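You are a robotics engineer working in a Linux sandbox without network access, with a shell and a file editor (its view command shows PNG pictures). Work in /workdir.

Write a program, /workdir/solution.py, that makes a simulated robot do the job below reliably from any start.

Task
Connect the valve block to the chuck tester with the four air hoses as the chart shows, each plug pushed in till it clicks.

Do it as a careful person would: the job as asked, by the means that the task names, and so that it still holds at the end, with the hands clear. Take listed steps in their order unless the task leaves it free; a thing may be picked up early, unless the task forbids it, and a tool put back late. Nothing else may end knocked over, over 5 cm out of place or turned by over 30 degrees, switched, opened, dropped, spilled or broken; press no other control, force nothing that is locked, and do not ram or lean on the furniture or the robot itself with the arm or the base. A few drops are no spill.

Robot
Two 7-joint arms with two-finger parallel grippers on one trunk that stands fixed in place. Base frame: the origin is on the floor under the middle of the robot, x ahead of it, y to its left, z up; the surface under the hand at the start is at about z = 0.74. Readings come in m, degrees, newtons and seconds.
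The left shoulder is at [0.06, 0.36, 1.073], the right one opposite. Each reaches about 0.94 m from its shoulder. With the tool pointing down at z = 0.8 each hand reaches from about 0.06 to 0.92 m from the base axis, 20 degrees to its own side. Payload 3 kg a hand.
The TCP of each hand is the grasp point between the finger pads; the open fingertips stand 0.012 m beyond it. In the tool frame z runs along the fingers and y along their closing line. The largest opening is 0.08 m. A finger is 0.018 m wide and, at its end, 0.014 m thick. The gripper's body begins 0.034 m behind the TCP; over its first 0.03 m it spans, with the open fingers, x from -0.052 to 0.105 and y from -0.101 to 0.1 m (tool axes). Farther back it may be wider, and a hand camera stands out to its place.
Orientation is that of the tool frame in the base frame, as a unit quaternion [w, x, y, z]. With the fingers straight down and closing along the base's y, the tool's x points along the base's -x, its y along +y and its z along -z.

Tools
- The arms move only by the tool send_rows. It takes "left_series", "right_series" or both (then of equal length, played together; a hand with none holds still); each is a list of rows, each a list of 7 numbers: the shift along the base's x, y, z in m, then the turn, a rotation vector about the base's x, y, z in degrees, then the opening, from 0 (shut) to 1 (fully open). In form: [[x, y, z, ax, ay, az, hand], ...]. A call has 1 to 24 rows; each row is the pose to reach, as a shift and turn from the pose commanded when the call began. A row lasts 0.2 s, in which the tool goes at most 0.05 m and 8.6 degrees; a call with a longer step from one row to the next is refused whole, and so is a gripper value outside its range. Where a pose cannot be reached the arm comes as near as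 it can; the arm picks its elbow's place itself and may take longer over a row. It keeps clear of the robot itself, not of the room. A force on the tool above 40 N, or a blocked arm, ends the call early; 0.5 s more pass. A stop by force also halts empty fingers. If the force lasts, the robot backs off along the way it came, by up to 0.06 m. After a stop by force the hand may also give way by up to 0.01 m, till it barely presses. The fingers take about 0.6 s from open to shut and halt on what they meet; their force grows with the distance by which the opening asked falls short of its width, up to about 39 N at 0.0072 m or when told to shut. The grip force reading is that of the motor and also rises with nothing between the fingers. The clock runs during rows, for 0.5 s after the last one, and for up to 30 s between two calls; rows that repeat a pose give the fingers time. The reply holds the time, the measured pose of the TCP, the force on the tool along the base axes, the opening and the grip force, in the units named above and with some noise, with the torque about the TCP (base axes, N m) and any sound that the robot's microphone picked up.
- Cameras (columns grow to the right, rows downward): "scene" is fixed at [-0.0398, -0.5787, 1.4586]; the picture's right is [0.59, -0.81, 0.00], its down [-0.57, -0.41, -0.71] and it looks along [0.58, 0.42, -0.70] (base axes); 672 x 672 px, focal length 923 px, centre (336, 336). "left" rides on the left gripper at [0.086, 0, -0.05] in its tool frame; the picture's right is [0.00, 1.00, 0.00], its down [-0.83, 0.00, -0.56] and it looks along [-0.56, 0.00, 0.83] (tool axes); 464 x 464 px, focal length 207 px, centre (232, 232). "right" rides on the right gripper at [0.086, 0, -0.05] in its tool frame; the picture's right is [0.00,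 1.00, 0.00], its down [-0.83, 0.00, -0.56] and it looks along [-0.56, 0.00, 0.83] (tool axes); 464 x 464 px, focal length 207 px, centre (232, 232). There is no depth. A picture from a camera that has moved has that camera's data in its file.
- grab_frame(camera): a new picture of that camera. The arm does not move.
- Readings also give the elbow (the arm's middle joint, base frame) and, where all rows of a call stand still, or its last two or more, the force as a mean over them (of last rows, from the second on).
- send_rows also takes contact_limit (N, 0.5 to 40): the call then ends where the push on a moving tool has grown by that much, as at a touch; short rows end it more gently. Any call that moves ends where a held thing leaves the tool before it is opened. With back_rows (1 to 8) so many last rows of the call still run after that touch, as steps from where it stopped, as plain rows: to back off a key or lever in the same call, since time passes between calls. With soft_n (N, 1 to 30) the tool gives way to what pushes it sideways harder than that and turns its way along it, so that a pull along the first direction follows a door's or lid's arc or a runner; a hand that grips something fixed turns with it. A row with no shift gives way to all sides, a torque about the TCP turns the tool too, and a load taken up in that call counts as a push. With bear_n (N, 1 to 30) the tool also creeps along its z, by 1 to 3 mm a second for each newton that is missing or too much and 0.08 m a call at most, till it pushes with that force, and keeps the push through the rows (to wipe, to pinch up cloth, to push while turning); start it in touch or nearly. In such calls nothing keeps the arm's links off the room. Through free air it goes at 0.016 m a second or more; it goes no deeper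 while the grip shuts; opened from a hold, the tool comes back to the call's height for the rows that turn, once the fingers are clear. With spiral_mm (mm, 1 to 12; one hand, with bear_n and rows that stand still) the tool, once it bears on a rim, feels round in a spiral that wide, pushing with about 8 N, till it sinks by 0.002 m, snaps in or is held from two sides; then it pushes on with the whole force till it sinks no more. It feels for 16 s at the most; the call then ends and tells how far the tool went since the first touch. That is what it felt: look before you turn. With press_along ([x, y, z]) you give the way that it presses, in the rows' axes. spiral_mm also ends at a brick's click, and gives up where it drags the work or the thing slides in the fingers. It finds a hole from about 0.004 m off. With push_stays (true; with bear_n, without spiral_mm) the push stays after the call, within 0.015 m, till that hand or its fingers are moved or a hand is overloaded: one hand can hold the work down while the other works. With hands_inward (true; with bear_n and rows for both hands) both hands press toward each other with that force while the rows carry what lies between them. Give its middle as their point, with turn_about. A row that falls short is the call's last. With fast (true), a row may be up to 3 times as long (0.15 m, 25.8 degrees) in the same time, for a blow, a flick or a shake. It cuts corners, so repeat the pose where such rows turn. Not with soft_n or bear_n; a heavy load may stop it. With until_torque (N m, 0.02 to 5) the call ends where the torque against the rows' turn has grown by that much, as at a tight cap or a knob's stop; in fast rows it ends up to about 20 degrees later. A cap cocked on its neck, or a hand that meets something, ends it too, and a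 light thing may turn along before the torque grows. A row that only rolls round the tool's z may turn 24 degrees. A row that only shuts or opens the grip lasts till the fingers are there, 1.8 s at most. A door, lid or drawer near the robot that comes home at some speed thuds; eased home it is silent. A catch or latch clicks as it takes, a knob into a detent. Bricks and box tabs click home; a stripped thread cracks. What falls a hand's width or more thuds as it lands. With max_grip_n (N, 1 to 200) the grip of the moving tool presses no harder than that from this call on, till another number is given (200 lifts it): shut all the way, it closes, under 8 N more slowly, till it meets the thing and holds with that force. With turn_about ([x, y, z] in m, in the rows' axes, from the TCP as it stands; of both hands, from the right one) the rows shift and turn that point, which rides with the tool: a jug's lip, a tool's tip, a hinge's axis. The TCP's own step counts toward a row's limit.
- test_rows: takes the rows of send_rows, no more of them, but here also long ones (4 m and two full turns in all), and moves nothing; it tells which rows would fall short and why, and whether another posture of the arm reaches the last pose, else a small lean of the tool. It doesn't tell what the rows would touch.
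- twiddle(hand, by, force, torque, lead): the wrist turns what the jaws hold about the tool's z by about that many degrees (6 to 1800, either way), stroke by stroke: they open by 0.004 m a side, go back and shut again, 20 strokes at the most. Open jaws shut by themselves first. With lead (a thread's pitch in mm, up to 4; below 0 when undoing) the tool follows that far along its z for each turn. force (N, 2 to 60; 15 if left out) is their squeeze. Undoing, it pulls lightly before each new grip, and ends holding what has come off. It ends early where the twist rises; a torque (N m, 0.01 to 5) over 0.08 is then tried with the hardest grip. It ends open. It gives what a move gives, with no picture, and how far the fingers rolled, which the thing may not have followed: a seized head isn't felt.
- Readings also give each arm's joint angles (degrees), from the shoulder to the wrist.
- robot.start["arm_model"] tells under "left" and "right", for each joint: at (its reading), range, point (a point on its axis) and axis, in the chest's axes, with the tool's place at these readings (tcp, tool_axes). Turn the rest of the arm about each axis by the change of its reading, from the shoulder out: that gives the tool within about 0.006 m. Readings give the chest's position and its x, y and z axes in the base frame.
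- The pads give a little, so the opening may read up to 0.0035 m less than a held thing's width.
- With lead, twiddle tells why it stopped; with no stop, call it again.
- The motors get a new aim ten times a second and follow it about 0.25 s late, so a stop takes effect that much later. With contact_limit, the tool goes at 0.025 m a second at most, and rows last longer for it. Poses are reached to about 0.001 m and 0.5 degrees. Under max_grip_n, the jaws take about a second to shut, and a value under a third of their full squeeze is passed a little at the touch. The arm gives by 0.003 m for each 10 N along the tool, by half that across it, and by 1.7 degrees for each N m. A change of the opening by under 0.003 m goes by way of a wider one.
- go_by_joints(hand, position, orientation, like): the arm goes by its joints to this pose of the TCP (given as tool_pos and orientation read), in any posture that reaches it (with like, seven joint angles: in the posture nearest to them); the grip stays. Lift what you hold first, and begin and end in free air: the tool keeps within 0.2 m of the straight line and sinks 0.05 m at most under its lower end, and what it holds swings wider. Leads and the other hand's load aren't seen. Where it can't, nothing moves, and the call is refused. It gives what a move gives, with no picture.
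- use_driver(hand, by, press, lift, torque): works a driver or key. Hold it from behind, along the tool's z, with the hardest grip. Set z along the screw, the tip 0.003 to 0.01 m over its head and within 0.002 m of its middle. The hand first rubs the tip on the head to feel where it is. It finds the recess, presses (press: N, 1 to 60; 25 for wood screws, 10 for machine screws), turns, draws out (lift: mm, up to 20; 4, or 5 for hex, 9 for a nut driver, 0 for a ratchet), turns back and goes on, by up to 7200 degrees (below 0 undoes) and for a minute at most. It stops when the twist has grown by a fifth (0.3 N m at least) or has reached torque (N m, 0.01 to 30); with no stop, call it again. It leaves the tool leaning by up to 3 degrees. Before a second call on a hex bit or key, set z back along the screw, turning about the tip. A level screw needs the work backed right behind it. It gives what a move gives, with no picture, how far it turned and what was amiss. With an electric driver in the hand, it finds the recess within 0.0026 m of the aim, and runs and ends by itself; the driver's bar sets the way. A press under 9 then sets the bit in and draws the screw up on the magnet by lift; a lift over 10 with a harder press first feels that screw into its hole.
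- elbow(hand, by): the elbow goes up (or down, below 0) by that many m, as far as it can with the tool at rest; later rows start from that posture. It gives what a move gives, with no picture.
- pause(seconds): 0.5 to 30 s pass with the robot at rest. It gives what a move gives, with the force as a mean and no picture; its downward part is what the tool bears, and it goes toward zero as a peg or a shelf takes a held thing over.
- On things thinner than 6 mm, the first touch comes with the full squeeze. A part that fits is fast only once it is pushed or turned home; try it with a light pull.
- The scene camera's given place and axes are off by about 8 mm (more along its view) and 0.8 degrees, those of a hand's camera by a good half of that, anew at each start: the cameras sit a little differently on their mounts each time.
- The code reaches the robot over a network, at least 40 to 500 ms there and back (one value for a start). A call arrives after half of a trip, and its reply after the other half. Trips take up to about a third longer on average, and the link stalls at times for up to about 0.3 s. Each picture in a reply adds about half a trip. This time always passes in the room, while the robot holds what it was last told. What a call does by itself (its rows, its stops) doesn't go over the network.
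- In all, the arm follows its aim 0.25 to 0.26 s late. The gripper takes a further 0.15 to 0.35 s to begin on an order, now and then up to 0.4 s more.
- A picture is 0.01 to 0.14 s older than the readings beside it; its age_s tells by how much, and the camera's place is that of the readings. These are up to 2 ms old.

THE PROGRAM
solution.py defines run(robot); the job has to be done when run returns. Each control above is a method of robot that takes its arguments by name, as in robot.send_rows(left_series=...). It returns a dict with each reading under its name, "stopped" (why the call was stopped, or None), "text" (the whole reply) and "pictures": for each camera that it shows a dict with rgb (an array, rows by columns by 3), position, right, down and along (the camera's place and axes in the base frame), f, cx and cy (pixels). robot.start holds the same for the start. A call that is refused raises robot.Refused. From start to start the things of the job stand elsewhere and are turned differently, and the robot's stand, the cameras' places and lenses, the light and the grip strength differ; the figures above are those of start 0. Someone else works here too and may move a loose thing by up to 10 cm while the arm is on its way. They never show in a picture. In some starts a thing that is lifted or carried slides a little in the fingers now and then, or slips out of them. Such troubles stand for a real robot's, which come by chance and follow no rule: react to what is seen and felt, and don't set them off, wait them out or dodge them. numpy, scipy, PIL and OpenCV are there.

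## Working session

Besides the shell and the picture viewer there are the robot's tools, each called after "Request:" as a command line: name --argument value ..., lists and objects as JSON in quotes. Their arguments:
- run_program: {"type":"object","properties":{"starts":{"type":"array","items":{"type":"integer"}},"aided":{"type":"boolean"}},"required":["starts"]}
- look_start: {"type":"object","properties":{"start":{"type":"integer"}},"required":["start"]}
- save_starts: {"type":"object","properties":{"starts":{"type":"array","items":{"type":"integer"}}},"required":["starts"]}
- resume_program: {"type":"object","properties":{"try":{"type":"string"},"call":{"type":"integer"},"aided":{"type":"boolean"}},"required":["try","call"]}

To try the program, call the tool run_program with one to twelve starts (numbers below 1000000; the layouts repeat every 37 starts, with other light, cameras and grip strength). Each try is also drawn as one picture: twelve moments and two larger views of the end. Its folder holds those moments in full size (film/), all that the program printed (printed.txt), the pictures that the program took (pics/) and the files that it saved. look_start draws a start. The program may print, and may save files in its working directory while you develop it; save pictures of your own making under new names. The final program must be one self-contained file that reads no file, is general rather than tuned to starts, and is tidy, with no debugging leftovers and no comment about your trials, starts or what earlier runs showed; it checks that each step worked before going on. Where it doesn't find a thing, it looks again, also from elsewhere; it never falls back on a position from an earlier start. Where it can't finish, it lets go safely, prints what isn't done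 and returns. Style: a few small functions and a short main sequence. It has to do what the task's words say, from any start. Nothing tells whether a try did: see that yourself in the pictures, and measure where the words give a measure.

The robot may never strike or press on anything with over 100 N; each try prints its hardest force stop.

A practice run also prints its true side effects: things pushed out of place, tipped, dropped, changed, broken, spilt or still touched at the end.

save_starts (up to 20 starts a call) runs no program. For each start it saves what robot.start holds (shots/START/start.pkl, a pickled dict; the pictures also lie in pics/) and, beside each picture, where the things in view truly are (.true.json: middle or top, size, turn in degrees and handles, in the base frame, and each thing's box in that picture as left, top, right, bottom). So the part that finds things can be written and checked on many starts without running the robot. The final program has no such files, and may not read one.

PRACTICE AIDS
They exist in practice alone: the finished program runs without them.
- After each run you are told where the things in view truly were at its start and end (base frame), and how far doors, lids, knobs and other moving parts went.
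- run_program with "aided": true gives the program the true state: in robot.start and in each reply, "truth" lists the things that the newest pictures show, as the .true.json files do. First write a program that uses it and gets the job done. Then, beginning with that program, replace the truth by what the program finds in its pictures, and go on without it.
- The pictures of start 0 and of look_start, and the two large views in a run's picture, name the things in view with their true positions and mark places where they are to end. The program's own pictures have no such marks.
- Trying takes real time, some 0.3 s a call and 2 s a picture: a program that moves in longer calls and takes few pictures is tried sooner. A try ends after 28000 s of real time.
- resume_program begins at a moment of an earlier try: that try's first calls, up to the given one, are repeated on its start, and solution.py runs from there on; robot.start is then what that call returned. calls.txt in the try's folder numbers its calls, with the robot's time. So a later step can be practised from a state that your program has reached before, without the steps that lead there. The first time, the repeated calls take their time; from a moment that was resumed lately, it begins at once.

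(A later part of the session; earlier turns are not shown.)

Request:
run_program --starts '[70301,70304,70307,70310,70314,70317,70320,70323,70327,70330,70333,70336]'

```text
start 70301: the program ran to its end; ended at 546 s after 246 calls; force stops 0; side effects: none; picture: runs/036_start70301/film.png
truly, at the start (base frame, m): red air hose middle [0.542, 0.041, 0.744]; red hose plug middle [0.52, 0.286, 0.748], turned -162.0 degrees; red hose plug middle [0.564, -0.203, 0.748], turned -158.0 degrees; blue air hose middle [0.326, -0.037, 0.744]; blue hose plug middle [0.297, 0.207, 0.748], turned -160.0 degrees; blue hose plug middle [0.355, -0.28, 0.748], turned -163.0 degrees; yellow air hose middle [0.485, 0.017, 0.744]; yellow hose plug middle [0.451, 0.26, 0.748], turned -153.0 degrees; yellow hose plug middle [0.518, -0.227, 0.748], turned -154.0 degrees; green air hose middle [0.378, 0.094, 0.744]; green hose plug middle [0.354, 0.339, 0.748], turned -162.0 degrees; green hose plug middle [0.401, -0.15, 0.748], turned -162.0 degrees; brass height sleeve middle [0.49, -0.46, 0.794], turned -90.0 degrees; round anvil middle [0.37, -0.46, 0.757], turned -90.0 degrees; hose chart middle [0.812, 0.025, 0.873], turned -86.0 degrees; anvil holder middle [0.37, -0.46, 0.747], turned -90.0 degrees
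truly, at the end (base frame, m): red air hose middle [0.455, 0.059, 0.763]; red hose plug middle [0.56, 0.21, 0.785], turned -43.0 degrees; red hose plug middle [0.56, -0.09, 0.785], turned -66.0 degrees; blue air hose middle [0.453, 0.018, 0.774]; blue hose plug middle [0.56, 0.17, 0.785], turned -100.0 degrees; blue hose plug middle [0.56, -0.13, 0.785], turned 57.0 degrees; yellow air hose middle [0.435, 0.054, 0.763]; yellow hose plug middle [0.56, 0.13, 0.785], turned -37.0 degrees; yellow hose plug middle [0.56, -0.01, 0.785], turned -93.0 degrees; green air hose middle [0.435, 0.013, 0.766]; green hose plug middle [0.56, 0.09, 0.785], turned -123.0 degrees; green hose plug middle [0.56, -0.05, 0.785], turned -90.0 degrees; brass height sleeve middle [0.49, -0.46, 0.794], turned -90.0 degrees; round anvil middle [0.37, -0.46, 0.757], turned -90.0 degrees; anvil holder middle [0.37, -0.46, 0.747], turned -90.0 degrees
All eight plugs have clicked in and are seen home.

start 70304: the program ran to its end; ended at 533 s after 243 calls; force stops 0; side effects: none; picture: runs/036_start70304/film.png
truly, at the start (base frame, m): red air hose middle [0.573, -0.091, 0.745]; red hose plug middle [0.545, 0.153, 0.754], turned 20.0 degrees; red hose plug middle [0.598, -0.335, 0.748], turned -177.0 degrees; blue air hose middle [0.4, -0.124, 0.744]; blue hose plug middle [0.396, 0.122, 0.748], turned -165.0 degrees; blue hose plug middle [0.404, -0.369, 0.748], turned -158.0 degrees; yellow air hose middle [0.544, 0.051, 0.744]; yellow hose plug middle [0.535, 0.296, 0.748], turned -159.0 degrees; yellow hose plug middle [0.552, -0.195, 0.748], turned -155.0 degrees; green air hose middle [0.414, 0.028, 0.744]; green hose plug middle [0.392, 0.273,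 0.748], turned -169.0 degrees; green hose plug middle [0.434, -0.217, 0.748], turned -160.0 degrees; brass height sleeve middle [0.54, -0.51, 0.794], turned -90.0 degrees; hose chart middle [0.851, -0.025, 0.873], turned -91.0 degrees; round anvil middle [0.42, -0.51, 0.757], turned -90.0 degrees; anvil holder middle [0.42, -0.51, 0.747], turned -90.0 degrees
truly, at the end (base frame, m): red air hose middle [0.504, 0.007, 0.766]; red hose plug middle [0.61, 0.16, 0.785], turned -90.0 degrees; red hose plug middle [0.61, -0.14, 0.785], turned 142.0 degrees; blue air hose middle [0.504, -0.033, 0.769]; blue hose plug middle [0.61, 0.12, 0.785], turned 152.0 degrees; blue hose plug middle [0.61, -0.18, 0.784], turned 95.0 degrees; yellow air hose middle [0.485, 0.006, 0.762]; yellow hose plug middle [0.61, 0.08, 0.785], turned -65.0 degrees; yellow hose plug middle [0.61, -0.06, 0.785], turned -98.0 degrees; green air hose middle [0.484, -0.034, 0.769]; green hose plug middle [0.61, 0.04, 0.785], turned -122.0 degrees; green hose plug middle [0.61, -0.1, 0.785], turned -97.0 degrees; brass height sleeve middle [0.54, -0.51, 0.794], turned -90.0 degrees; round anvil middle [0.42, -0.51, 0.757], turned -90.0 degrees; anvil holder middle [0.42, -0.51, 0.747], turned -90.0 degrees
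All eight plugs have clicked in and are seen home.

start 70307: the program ran to its end; ended at 752 s after 355 calls; force stops 0; side effects: none; picture: runs/036_start70307/film.png
truly, at the start (base frame, m): red air hose middle [0.533, -0.082, 0.747]; red hose plug middle [0.612, 0.149, 0.748], turned -179.0 degrees; red hose plug middle [0.471, -0.316, 0.748], turned 11.0 degrees; blue air hose middle [0.337, -0.06, 0.744]; blue hose plug middle [0.347, 0.185, 0.748], turned -169.0 degrees; blue hose plug middle [0.326, -0.306, 0.748], turned -173.0 degrees; yellow air hose middle [0.574, -0.089, 0.744]; yellow hose plug middle [0.52, 0.15, 0.748], turned -156.0 degrees; yellow hose plug middle [0.602, -0.332, 0.748], turned -156.0 degrees; green air hose middle [0.498, 0.004, 0.747]; green hose plug middle [0.454, 0.242, 0.748], turned 17.0 degrees; green hose plug middle [0.468, -0.235, 0.748], turned 161.0 degrees; hose chart middle [0.848, -0.102, 0.873], turned -88.0 degrees; brass height sleeve middle [0.54, -0.56, 0.794], turned -90.0 degrees
truly, at the end (base frame, m): red air hose middle [0.502, -0.046, 0.768]; red hose plug middle [0.61, 0.11, 0.785], turned -88.0 degrees; red hose plug middle [0.611, -0.19, 0.785], turned -126.0 degrees; blue air hose middle [0.503, -0.078, 0.767]; blue hose plug middle [0.61, 0.07, 0.785], turned -103.0 degrees; blue hose plug middle [0.611, -0.23, 0.785], turned 121.0 degrees; yellow air hose middle [0.498, -0.029, 0.767]; yellow hose plug middle [0.61, 0.031, 0.785], turned -90.0 degrees; yellow hose plug middle [0.611, -0.11, 0.785], turned 89.0 degrees; green air hose middle [0.496, -0.046, 0.768]; green hose plug middle [0.61, -0.01, 0.785], turned 160.0 degrees; green hose plug middle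 [0.61, -0.15, 0.785], turned 91.0 degrees; brass height sleeve middle [0.54, -0.56, 0.794], turned -90.0 degrees; round anvil middle [0.42, -0.56, 0.757], turned -90.0 degrees; anvil holder middle [0.42, -0.56, 0.747], turned -90.0 degrees; hose chart middle [0.848, -0.102, 0.873], turned -88.0 degrees
Trying again with the red hose: the plug is not to be had where it lay.
Trying again with the red hose: the plug is not to be had where it lay.
Trying again with the red hose: the fingers did not get the hose.
Trying again with the red hose: the plug is not to be had where it lay.
Trying again with the red hose: the plug is not to be had where it lay.
Trying again with the red hose: the plug is not to be had where it lay.
Trying again with the red hose: the plug is not to be had where it lay.
All eight plugs have clicked in and are seen home.

start 70310: the program ran to its end; ended at 661 s after 287 calls; force stops 0; side effects: none; picture: runs/036_start70310/film.png
truly, at the start (base frame, m): red air hose middle [0.651, 0.018, 0.744]; red hose plug middle [0.658, 0.263, 0.748], turned -168.0 degrees; red hose plug middle [0.643, -0.227, 0.748], turned -165.0 degrees; blue air hose middle [0.451, -0.091, 0.744]; blue hose plug middle [0.414, 0.152, 0.748], turned -157.0 degrees; blue hose plug middle [0.487, -0.334, 0.748], turned -161.0 degrees; yellow air hose middle [0.546, -0.064, 0.745]; yellow hose plug middle [0.559, 0.181, 0.748], turned 151.0 degrees; yellow hose plug middle [0.51, -0.307, 0.749], turned -105.0 degrees; green air hose middle [0.487, -0.098, 0.744]; green hose plug middle [0.488, 0.142, 0.748], turned 158.0 degrees; green hose plug middle [0.582, -0.311, 0.748], turned -161.0 degrees; hose chart middle [0.887, -0.099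, 0.873], turned -92.0 degrees; brass height sleeve middle [0.59, -0.51, 0.794], turned -90.0 degrees; round anvil middle [0.47, -0.51, 0.757], turned -90.0 degrees
truly, at the end (base frame, m): red air hose middle [0.555, 0.008, 0.763]; red hose plug middle [0.66, 0.16, 0.785], turned -43.0 degrees; red hose plug middle [0.66, -0.14, 0.785], turned -88.0 degrees; blue air hose middle [0.553, -0.032, 0.77]; blue hose plug middle [0.66, 0.12, 0.785], turned -92.0 degrees; blue hose plug middle [0.66, -0.18, 0.785], turned -116.0 degrees; yellow air hose middle [0.535, 0.004, 0.762]; yellow hose plug middle [0.66, 0.08, 0.785], turned -68.0 degrees; yellow hose plug middle [0.66, -0.06, 0.785], turned -113.0 degrees; green air hose middle [0.534, -0.036, 0.77]; green hose plug middle [0.66, 0.04, 0.785], turned 83.0 degrees; green hose plug middle [0.66, -0.1, 0.785], turned 35.0 degrees; brass height sleeve middle [0.59, -0.51, 0.794], turned -90.0 degrees; round anvil middle [0.47, -0.51, 0.757], turned -90.0 degrees; anvil holder middle [0.47, -0.51, 0.747], turned -90.0 degrees; hose chart middle [0.887, -0.099, 0.873], turned -92.0 degrees
Trying again with the red hose: the plug did not click in.
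All eight plugs have clicked in and are seen home.

start 70314: the program ran to its end; ended at 525 s after 262 calls; force stops 0; side effects: none; picture: runs/036_start70314/film.png
truly, at the start (base frame, m): red air hose middle [0.51, -0.19, 0.744]; red hose plug middle [0.473, 0.053, 0.748], turned -158.0 degrees; red hose plug middle [0.547, -0.433, 0.748], turned -155.0 degrees; blue air hose middle [0.376, -0.178, 0.744]; blue hose plug middle [0.353, 0.066, 0.748], turned -161.0 degrees; blue hose plug middle [0.399, -0.423, 0.748], turned -165.0 degrees; yellow air hose middle [0.523, -0.061, 0.744]; yellow hose plug middle [0.47, 0.179, 0.748], turned -149.0 degrees; yellow hose plug middle [0.575, -0.301, 0.748], turned -149.0 degrees; green air hose middle [0.404, -0.054, 0.744]; green hose plug middle [0.393, 0.192, 0.748], turned -166.0 degrees; green hose plug middle [0.414, -0.299, 0.748], turned -165.0 degrees
truly, at the end (base frame, m): red air hose middle [0.504, -0.091, 0.769]; red hose plug middle [0.61, 0.06, 0.785], turned 77.0 degrees; red hose plug middle [0.61, -0.24, 0.785], turned -86.0 degrees; blue air hose middle [0.503, -0.131, 0.77]; blue hose plug middle [0.61, 0.02, 0.785], turned -89.0 degrees; blue hose plug middle [0.611, -0.28, 0.785], turned -80.0 degrees; yellow air hose middle [0.485, -0.097, 0.761]; yellow hose plug middle [0.61, -0.02, 0.785], turned -77.0 degrees; yellow hose plug middle [0.61, -0.16, 0.785], turned 56.0 degrees; green air hose middle [0.484, -0.135, 0.77]; green hose plug middle [0.611, -0.06, 0.785], turned -72.0 degrees; green hose plug middle [0.611, -0.2, 0.785], turned -72.0 degrees; brass height sleeve middle [0.54, -0.61, 0.794], turned -90.0 degrees; round anvil middle [0.42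, -0.61, 0.757], turned -90.0 degrees; anvil holder middle [0.42, -0.61, 0.747], turned -90.0 degrees
Trying again with the yellow hose: the plug did not click in.
All eight plugs have clicked in and are seen home.

start 70317: the program ran to its end; ended at 523 s after 244 calls; force stops 0; side effects: none; picture: runs/036_start70317/film.png
truly, at the start (base frame, m): red air hose middle [0.524, -0.174, 0.744]; red hose plug middle [0.56, 0.064, 0.748], turned -176.0 degrees; red hose plug middle [0.447, -0.405, 0.748], turned 141.0 degrees; blue air hose middle [0.313, -0.104, 0.744]; blue hose plug middle [0.32, 0.142, 0.748], turned -168.0 degrees; yellow air hose middle [0.497, -0.026, 0.745]; yellow hose plug middle [0.488, 0.219, 0.748], turned -168.0 degrees; yellow hose plug middle [0.506, -0.272, 0.749], turned -88.0 degrees; green air hose middle [0.358, -0.073, 0.744]; green hose plug middle [0.356, 0.173, 0.748], turned -168.0 degrees; green hose plug middle [0.361, -0.318, 0.748], turned -167.0 degrees; brass height sleeve middle [0.49, -0.56, 0.794], turned -90.0 degrees; hose chart middle [0.802, -0.15, 0.873], turned -88.0 degrees; round anvil middle [0.37, -0.56, 0.757], turned -90.0 degrees
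truly, at the end (base frame, m): red air hose middle [0.456, -0.042, 0.763]; red hose plug middle [0.56, 0.11, 0.785], turned -86.0 degrees; red hose plug middle [0.56, -0.19, 0.785], turned 79.0 degrees; blue air hose middle [0.454, -0.082, 0.77]; blue hose plug middle [0.56, 0.07, 0.785], turned -86.0 degrees; blue hose plug middle [0.56, -0.23, 0.785], turned 92.0 degrees; yellow air hose middle [0.435, -0.046, 0.762]; yellow hose plug middle [0.56, 0.03, 0.785], turned -28.0 degrees; yellow hose plug middle [0.56, -0.11, 0.785], turned 107.0 degrees; green air hose middle [0.434, -0.085, 0.769]; green hose plug middle [0.56, -0.01, 0.785], turned -129.0 degrees; green hose plug middle [0.56, -0.15, 0.785], turned -19.0 degrees; brass height sleeve middle [0.49, -0.56, 0.794], turned -90.0 degrees; round anvil middle [0.37, -0.56, 0.757], turned -90.0 degrees; anvil holder middle [0.37, -0.56, 0.747], turned -90.0 degrees; hose chart middle [0.802, -0.15, 0.873], turned -88.0 degrees
All eight plugs have clicked in and are seen home.

start 70320: the program ran to its end; ended at 535 s after 269 calls; force stops 0; side effects: none; picture: runs/036_start70320/film.png
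truly, at the start (base frame, m): red air hose middle [0.469, -0.077, 0.744]; red hose plug middle [0.451, 0.168, 0.748], turned -163.0 degrees; red hose plug middle [0.486, -0.322, 0.748], turned -159.0 degrees; blue air hose middle [0.347, -0.047, 0.744]; blue hose plug middle [0.322, 0.197, 0.748], turned -161.0 degrees; blue hose plug middle [0.372, -0.291, 0.748], turned -164.0 degrees; yellow air hose middle [0.594, 0.046, 0.744]; yellow hose plug middle [0.593, 0.291, 0.748], turned -161.0 degrees; yellow hose plug middle [0.595, -0.2, 0.748], turned -161.0 degrees; green air hose middle [0.55, -0.104, 0.744]; green hose plug middle [0.573, 0.141, 0.748], turned -173.0 degrees; green hose plug middle [0.527, -0.348, 0.748], turned -173.0 degrees; brass height sleeve middle [0.54, -0.51, 0.794], turned -90.0 degrees; hose chart middle [0.828, -0.071, 0.873], turned -87.0 degrees
truly, at the end (base frame, m): red air hose middle [0.506, 0.008, 0.763]; red hose plug middle [0.61, 0.16, 0.785], turned -96.0 degrees; red hose plug middle [0.61, -0.14, 0.785], turned 106.0 degrees; blue air hose middle [0.503, -0.032, 0.773]; blue hose plug middle [0.61, 0.12, 0.785], turned 111.0 degrees; blue hose plug middle [0.61, -0.18, 0.785], turned -114.0 degrees; yellow air hose middle [0.484, 0.005, 0.763]; yellow hose plug middle [0.61, 0.08, 0.785], turned -23.0 degrees; yellow hose plug middle [0.61, -0.06, 0.785], turned 106.0 degrees; green air hose middle [0.485, -0.037, 0.766]; green hose plug middle [0.61, 0.04, 0.785], turned -83.0 degrees; green hose plug middle [0.61, -0.1, 0.785], turned 164.0 degrees; brass height sleeve middle [0.54, -0.51, 0.794], turned -90.0 degrees; round anvil middle [0.42, -0.51, 0.757], turned -90.0 degrees; anvil holder middle [0.42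, -0.51, 0.747], turned -90.0 degrees; hose chart middle [0.828, -0.071, 0.873], turned -87.0 degrees
All eight plugs have clicked in and are seen home.

start 70323: the program ran to its end; ended at 1003 s after 494 calls; force stops 0; side effects: none; picture: runs/036_start70323/film.png
truly, at the start (base frame, m): red air hose middle [0.464, -0.099, 0.744]; red hose plug middle [0.462, 0.147, 0.748], turned -166.0 degrees; red hose plug middle [0.465, -0.344, 0.748], turned -163.0 degrees; blue air hose middle [0.355, -0.038, 0.744]; blue hose plug middle [0.385, 0.206, 0.748], turned -174.0 degrees; blue hose plug middle [0.324, -0.281, 0.748], turned -177.0 degrees; yellow air hose middle [0.551, -0.104, 0.745]; yellow hose plug middle [0.535, 0.138, 0.748], turned 44.0 degrees; yellow hose plug middle [0.621, -0.334, 0.748], turned -152.0 degrees; green air hose middle [0.539, -0.181, 0.75]; green hose plug middle [0.542, 0.065, 0.748], turned -180.0 degrees; green hose plug middle [0.53, -0.426, 0.748], turned -4.0 degrees; brass height sleeve middle [0.54, -0.56, 0.794], turned -90.0 degrees
truly, at the end (base frame, m): red air hose middle [0.505, -0.036, 0.764]; red hose plug middle [0.61, 0.11, 0.785], turned -87.0 degrees; red hose plug middle [0.61, -0.189, 0.785], turned 124.0 degrees; blue air hose middle [0.504, -0.081, 0.768]; blue hose plug middle [0.61, 0.07, 0.785], turned -107.0 degrees; blue hose plug middle [0.611, -0.23, 0.785], turned -116.0 degrees; yellow air hose middle [0.483, -0.044, 0.765]; yellow hose plug middle [0.61, 0.03, 0.785], turned -89.0 degrees; yellow hose plug middle [0.611, -0.11, 0.785], turned -90.0 degrees; green air hose middle [0.45, -0.099, 0.765]; green hose plug middle [0.506, 0.062, 0.749], turned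 128.0 degrees; green hose plug middle [0.61, -0.15, 0.785], turned 90.0 degrees; brass height sleeve middle [0.54, -0.56, 0.794], turned -90.0 degrees; round anvil middle [0.42, -0.56, 0.757], turned -90.0 degrees; anvil holder middle [0.42, -0.56, 0.747], turned -90.0 degrees; hose chart middle [0.848, -0.122, 0.873], turned -97.0 degrees
Trying again with the green hose: the plug is not to be had where it lay.
Trying again with the green hose: the plug is not to be had where it lay.
Trying again with the green hose: the fingers did not get the hose.
Trying again with the green hose: the fingers did not get the plug.
Trying again with the green hose: the fingers did not get the plug.
Trying again with the green hose: the fingers did not get the hose.
Trying again with the green hose: the fingers did not get the plug.
Trying again with the green hose: the fingers did not get the plug.
Trying again with the green hose: the fingers did not get the hose.
Trying again with the green hose: the fingers did not get the plug.
Trying again with the green hose: the fingers did not get the plug.
Trying again with the green hose: the fingers did not get the plug.
Not plugged in: green in 4.

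start 70327: the program ran to its end; ended at 544 s after 280 calls; force stops 0; side effects: none; picture: runs/036_start70327/film.png
truly, at the start (base frame, m): red air hose middle [0.579, -0.063, 0.748]; red hose plug middle [0.535, 0.176, 0.748], turned -159.0 degrees; red hose plug middle [0.569, -0.307, 0.748], turned -11.0 degrees; blue air hose middle [0.426, -0.084, 0.744]; blue hose plug middle [0.429, 0.161, 0.748], turned -168.0 degrees; blue hose plug middle [0.423, -0.33, 0.748], turned -171.0 degrees; yellow air hose middle [0.619, 0.004, 0.744]; yellow hose plug middle [0.583, 0.247, 0.748], turned -152.0 degrees; yellow hose plug middle [0.654, -0.239, 0.748], turned -153.0 degrees; green air hose middle [0.533, -0.013, 0.744]; green hose plug middle [0.471, 0.225, 0.748], turned -172.0 degrees; green hose plug middle [0.623, -0.239, 0.748], turned -179.0 degrees
truly, at the end (base frame, m): red air hose middle [0.555, 0.007, 0.763]; red hose plug middle [0.66, 0.16, 0.785], turned -90.0 degrees; red hose plug middle [0.661, -0.14, 0.785], turned -113.0 degrees; blue air hose middle [0.553, -0.033, 0.773]; blue hose plug middle [0.66, 0.12, 0.785], turned -102.0 degrees; blue hose plug middle [0.661, -0.18, 0.785], turned -119.0 degrees; yellow air hose middle [0.535, 0.004, 0.763]; yellow hose plug middle [0.66, 0.08, 0.785], turned 74.0 degrees; yellow hose plug middle [0.66, -0.06, 0.785], turned 109.0 degrees; green air hose middle [0.535, -0.037, 0.765]; green hose plug middle [0.66, 0.04, 0.785], turned 4.0 degrees; green hose plug middle [0.661, -0.1, 0.785], turned -94.0 degrees; brass height sleeve middle [0.59, -0.51, 0.794], turned -90.0 degrees; round anvil middle [0.47, -0.51, 0.757], turned -90.0 degrees; anvil holder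 middle [0.47, -0.51, 0.747], turned -90.0 degrees
All eight plugs have clicked in and are seen home.

start 70330: the program ran to its end; ended at 625 s after 270 calls; force stops 0; side effects: none; picture: runs/036_start70330/film.png
truly, at the start (base frame, m): red air hose middle [0.553, -0.131, 0.744]; red hose plug middle [0.538, 0.114, 0.748], turned -163.0 degrees; red hose plug middle [0.567, -0.377, 0.748], turned -160.0 degrees; blue air hose middle [0.337, -0.143, 0.744]; blue hose plug middle [0.327, 0.102, 0.748], turned -165.0 degrees; blue hose plug middle [0.346, -0.389, 0.748], turned -168.0 degrees; yellow air hose middle [0.487, -0.038, 0.744]; yellow hose plug middle [0.505, 0.207, 0.748], turned -165.0 degrees; yellow hose plug middle [0.47, -0.283, 0.748], turned -166.0 degrees; green air hose middle [0.376, -0.005, 0.744]; green hose plug middle [0.389, 0.24, 0.748], turned -171.0 degrees; green hose plug middle [0.362, -0.25, 0.748], turned -171.0 degrees; brass height sleeve middle [0.49, -0.56, 0.794], turned -90.0 degrees; round anvil middle [0.37, -0.56, 0.757], turned -90.0 degrees; hose chart middle [0.795, -0.078, 0.873], turned -85.0 degrees; anvil holder middle [0.37, -0.56, 0.747], turned -90.0 degrees
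truly, at the end (base frame, m): red air hose middle [0.455, -0.044, 0.763]; red hose plug middle [0.56, 0.11, 0.785], turned -90.0 degrees; red hose plug middle [0.561, -0.19, 0.785], turned -122.0 degrees; blue air hose middle [0.453, -0.081, 0.77]; blue hose plug middle [0.56, 0.07, 0.785], turned 116.0 degrees; blue hose plug middle [0.561, -0.23, 0.785], turned -90.0 degrees; yellow air hose middle [0.435, -0.046, 0.763]; yellow hose plug middle [0.56, 0.03, 0.785], turned -91.0 degrees; yellow hose plug middle [0.561, -0.11, 0.785], turned 138.0 degrees; green air hose middle [0.434, -0.084, 0.77]; green hose plug middle [0.56, -0.01, 0.785], turned 88.0 degrees; green hose plug middle [0.561, -0.15, 0.785], turned -85.0 degrees; brass height sleeve middle [0.49, -0.56, 0.794], turned -90.0 degrees; round anvil middle [0.37, -0.56, 0.757], turned -90.0 degrees; anvil holder middle [0.37, -0.56, 0.747], turned -90.0 degrees
All eight plugs have clicked in and are seen home.

start 70333: the program ran to its end; ended at 593 s after 259 calls; force stops 0; side effects: none; picture: runs/036_start70333/film.png
truly, at the start (base frame, m): red air hose middle [0.535, -0.153, 0.744]; red hose plug middle [0.548, 0.092, 0.748], turned 172.0 degrees; red hose plug middle [0.522, -0.398, 0.748], turned 98.0 degrees; blue air hose middle [0.336, -0.166, 0.744]; blue hose plug middle [0.288, 0.075, 0.748], turned -159.0 degrees; blue hose plug middle [0.383, -0.407, 0.748], turned 165.0 degrees; yellow air hose middle [0.477, -0.08, 0.744]; yellow hose plug middle [0.502, 0.165, 0.748], turned 174.0 degrees; yellow hose plug middle [0.451, -0.324, 0.748], turned 85.0 degrees; green air hose middle [0.392, -0.113, 0.745]; green hose plug middle [0.34, 0.123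, 0.748], turned -178.0 degrees; green hose plug middle [0.513, -0.32, 0.751], turned -34.0 degrees; brass height sleeve middle [0.49, -0.56, 0.794], turned -90.0 degrees; round anvil middle [0.37, -0.56, 0.757], turned -90.0 degrees
truly, at the end (base frame, m): red air hose middle [0.455, -0.043, 0.762]; red hose plug middle [0.56, 0.11, 0.785], turned -89.0 degrees; red hose plug middle [0.561, -0.19, 0.785], turned -98.0 degrees; blue air hose middle [0.453, -0.081, 0.773]; blue hose plug middle [0.56, 0.07, 0.785], turned 91.0 degrees; blue hose plug middle [0.561, -0.23, 0.785], turned -8.0 degrees; yellow air hose middle [0.434, -0.046, 0.764]; yellow hose plug middle [0.56, 0.03, 0.785], turned 71.0 degrees; yellow hose plug middle [0.56, -0.11, 0.785], turned -53.0 degrees; green air hose middle [0.435, -0.086, 0.763]; green hose plug middle [0.56, -0.01, 0.785], turned 86.0 degrees; green hose plug middle [0.56, -0.15, 0.785], turned -65.0 degrees; brass height sleeve middle [0.49, -0.56, 0.794], turned -90.0 degrees; round anvil middle [0.37, -0.56, 0.757], turned -90.0 degrees; anvil holder middle [0.37, -0.56, 0.747], turned -90.0 degrees
All eight plugs have clicked in and are seen home.

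start 70336: the program ran to its end; ended at 528 s after 262 calls; force stops 0; side effects: none; picture: runs/036_start70336/film.png
truly, at the start (base frame, m): red air hose middle [0.508, -0.047, 0.747]; red hose plug middle [0.415, 0.177, 0.748], turned -147.0 degrees; red hose plug middle [0.554, -0.287, 0.748], turned 4.0 degrees; blue air hose middle [0.297, -0.016, 0.744]; blue hose plug middle [0.293, 0.229, 0.748], turned -166.0 degrees; blue hose plug middle [0.3, -0.262, 0.748], turned -169.0 degrees; yellow air hose middle [0.489, -0.078, 0.744]; yellow hose plug middle [0.529, 0.163, 0.748], turned 130.0 degrees; yellow hose plug middle [0.445, -0.319, 0.748], turned 166.0 degrees; green air hose middle [0.35, -0.113, 0.744]; green hose plug middle [0.375, 0.131, 0.748], turned -174.0 degrees; green hose plug middle [0.325, -0.358, 0.748], turned -174.0 degrees; brass height sleeve middle [0.49, -0.56, 0.794], turned -90.0 degrees; round anvil middle [0.37, -0.56, 0.757], turned -90.0 degrees; anvil holder middle [0.37, -0.56, 0.747], turned -90.0 degrees; hose chart middle [0.801, -0.108, 0.873], turned -84.0 degrees
truly, at the end (base frame, m): red air hose middle [0.456, -0.042, 0.768]; red hose plug middle [0.56, 0.11, 0.785], turned 91.0 degrees; red hose plug middle [0.56, -0.19, 0.785], turned 90.0 degrees; blue air hose middle [0.453, -0.082, 0.774]; blue hose plug middle [0.56, 0.07, 0.785], turned 106.0 degrees; blue hose plug middle [0.56, -0.23, 0.785], turned 71.0 degrees; yellow air hose middle [0.435, -0.043, 0.762]; yellow hose plug middle [0.56, 0.03, 0.785], turned -53.0 degrees; yellow hose plug middle [0.56, -0.11, 0.785], turned -112.0 degrees; green air hose middle [0.434, -0.086, 0.767]; green hose plug middle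 [0.56, -0.01, 0.785], turned -55.0 degrees; green hose plug middle [0.56, -0.15, 0.785], turned -89.0 degrees; brass height sleeve middle [0.49, -0.56, 0.794], turned -90.0 degrees; round anvil middle [0.37, -0.56, 0.757], turned -90.0 degrees; anvil holder middle [0.37, -0.56, 0.747], turned -90.0 degrees; hose chart middle [0.801, -0.108, 0.873], turned -84.0 degrees
All eight plugs have clicked in and are seen home.
```

```bash
cd /workdir; ls runs/036_start70323; cat runs/036_start70323/printed.txt; wc -l runs/036_start70323/calls.txt; ls runs/036_start70323/pics | wc -l; wc -l solution.py src/*
```

```text
calls.txt
film
film.png
pics
printed.txt
solution.py
Trying again with the green hose: the plug is not to be had where it lay.
Trying again with the green hose: the plug is not to be had where it lay.
Trying again with the green hose: the fingers did not get the hose.
Trying again with the green hose: the fingers did not get the plug.
Trying again with the green hose: the fingers did not get the plug.
Trying again with the green hose: the fingers did not get the hose.
Trying again with the green hose: the fingers did not get the plug.
Trying again with the green hose: the fingers did not get the plug.
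Trying again with the green hose: the fingers did not get the hose.
Trying again with the green hose: the fingers did not get the plug.
Trying again with the green hose: the fingers did not get the plug.
Trying again with the green hose: the fingers did not get the plug.
Not plugged in: green in 4.
494 runs/036_start70323/calls.txt
188
   920 solution.py
    46 src/a_head.py
   123 src/b_arm.py
   129 src/c_view.py
    95 src/d_plug.py
   171 src/e_bench.py
   356 src/f_work.py
    15 src/t_draw.py
    19 src/t_hook.py
    17 src/t_inject.py
    13 src/t_j.py
    15 src/t_prof.py
    13 src/t_side.py
    18 src/t_survey.py
    48 src/t_tilt.py
    76 src/z_debug.py
  2074 total
```

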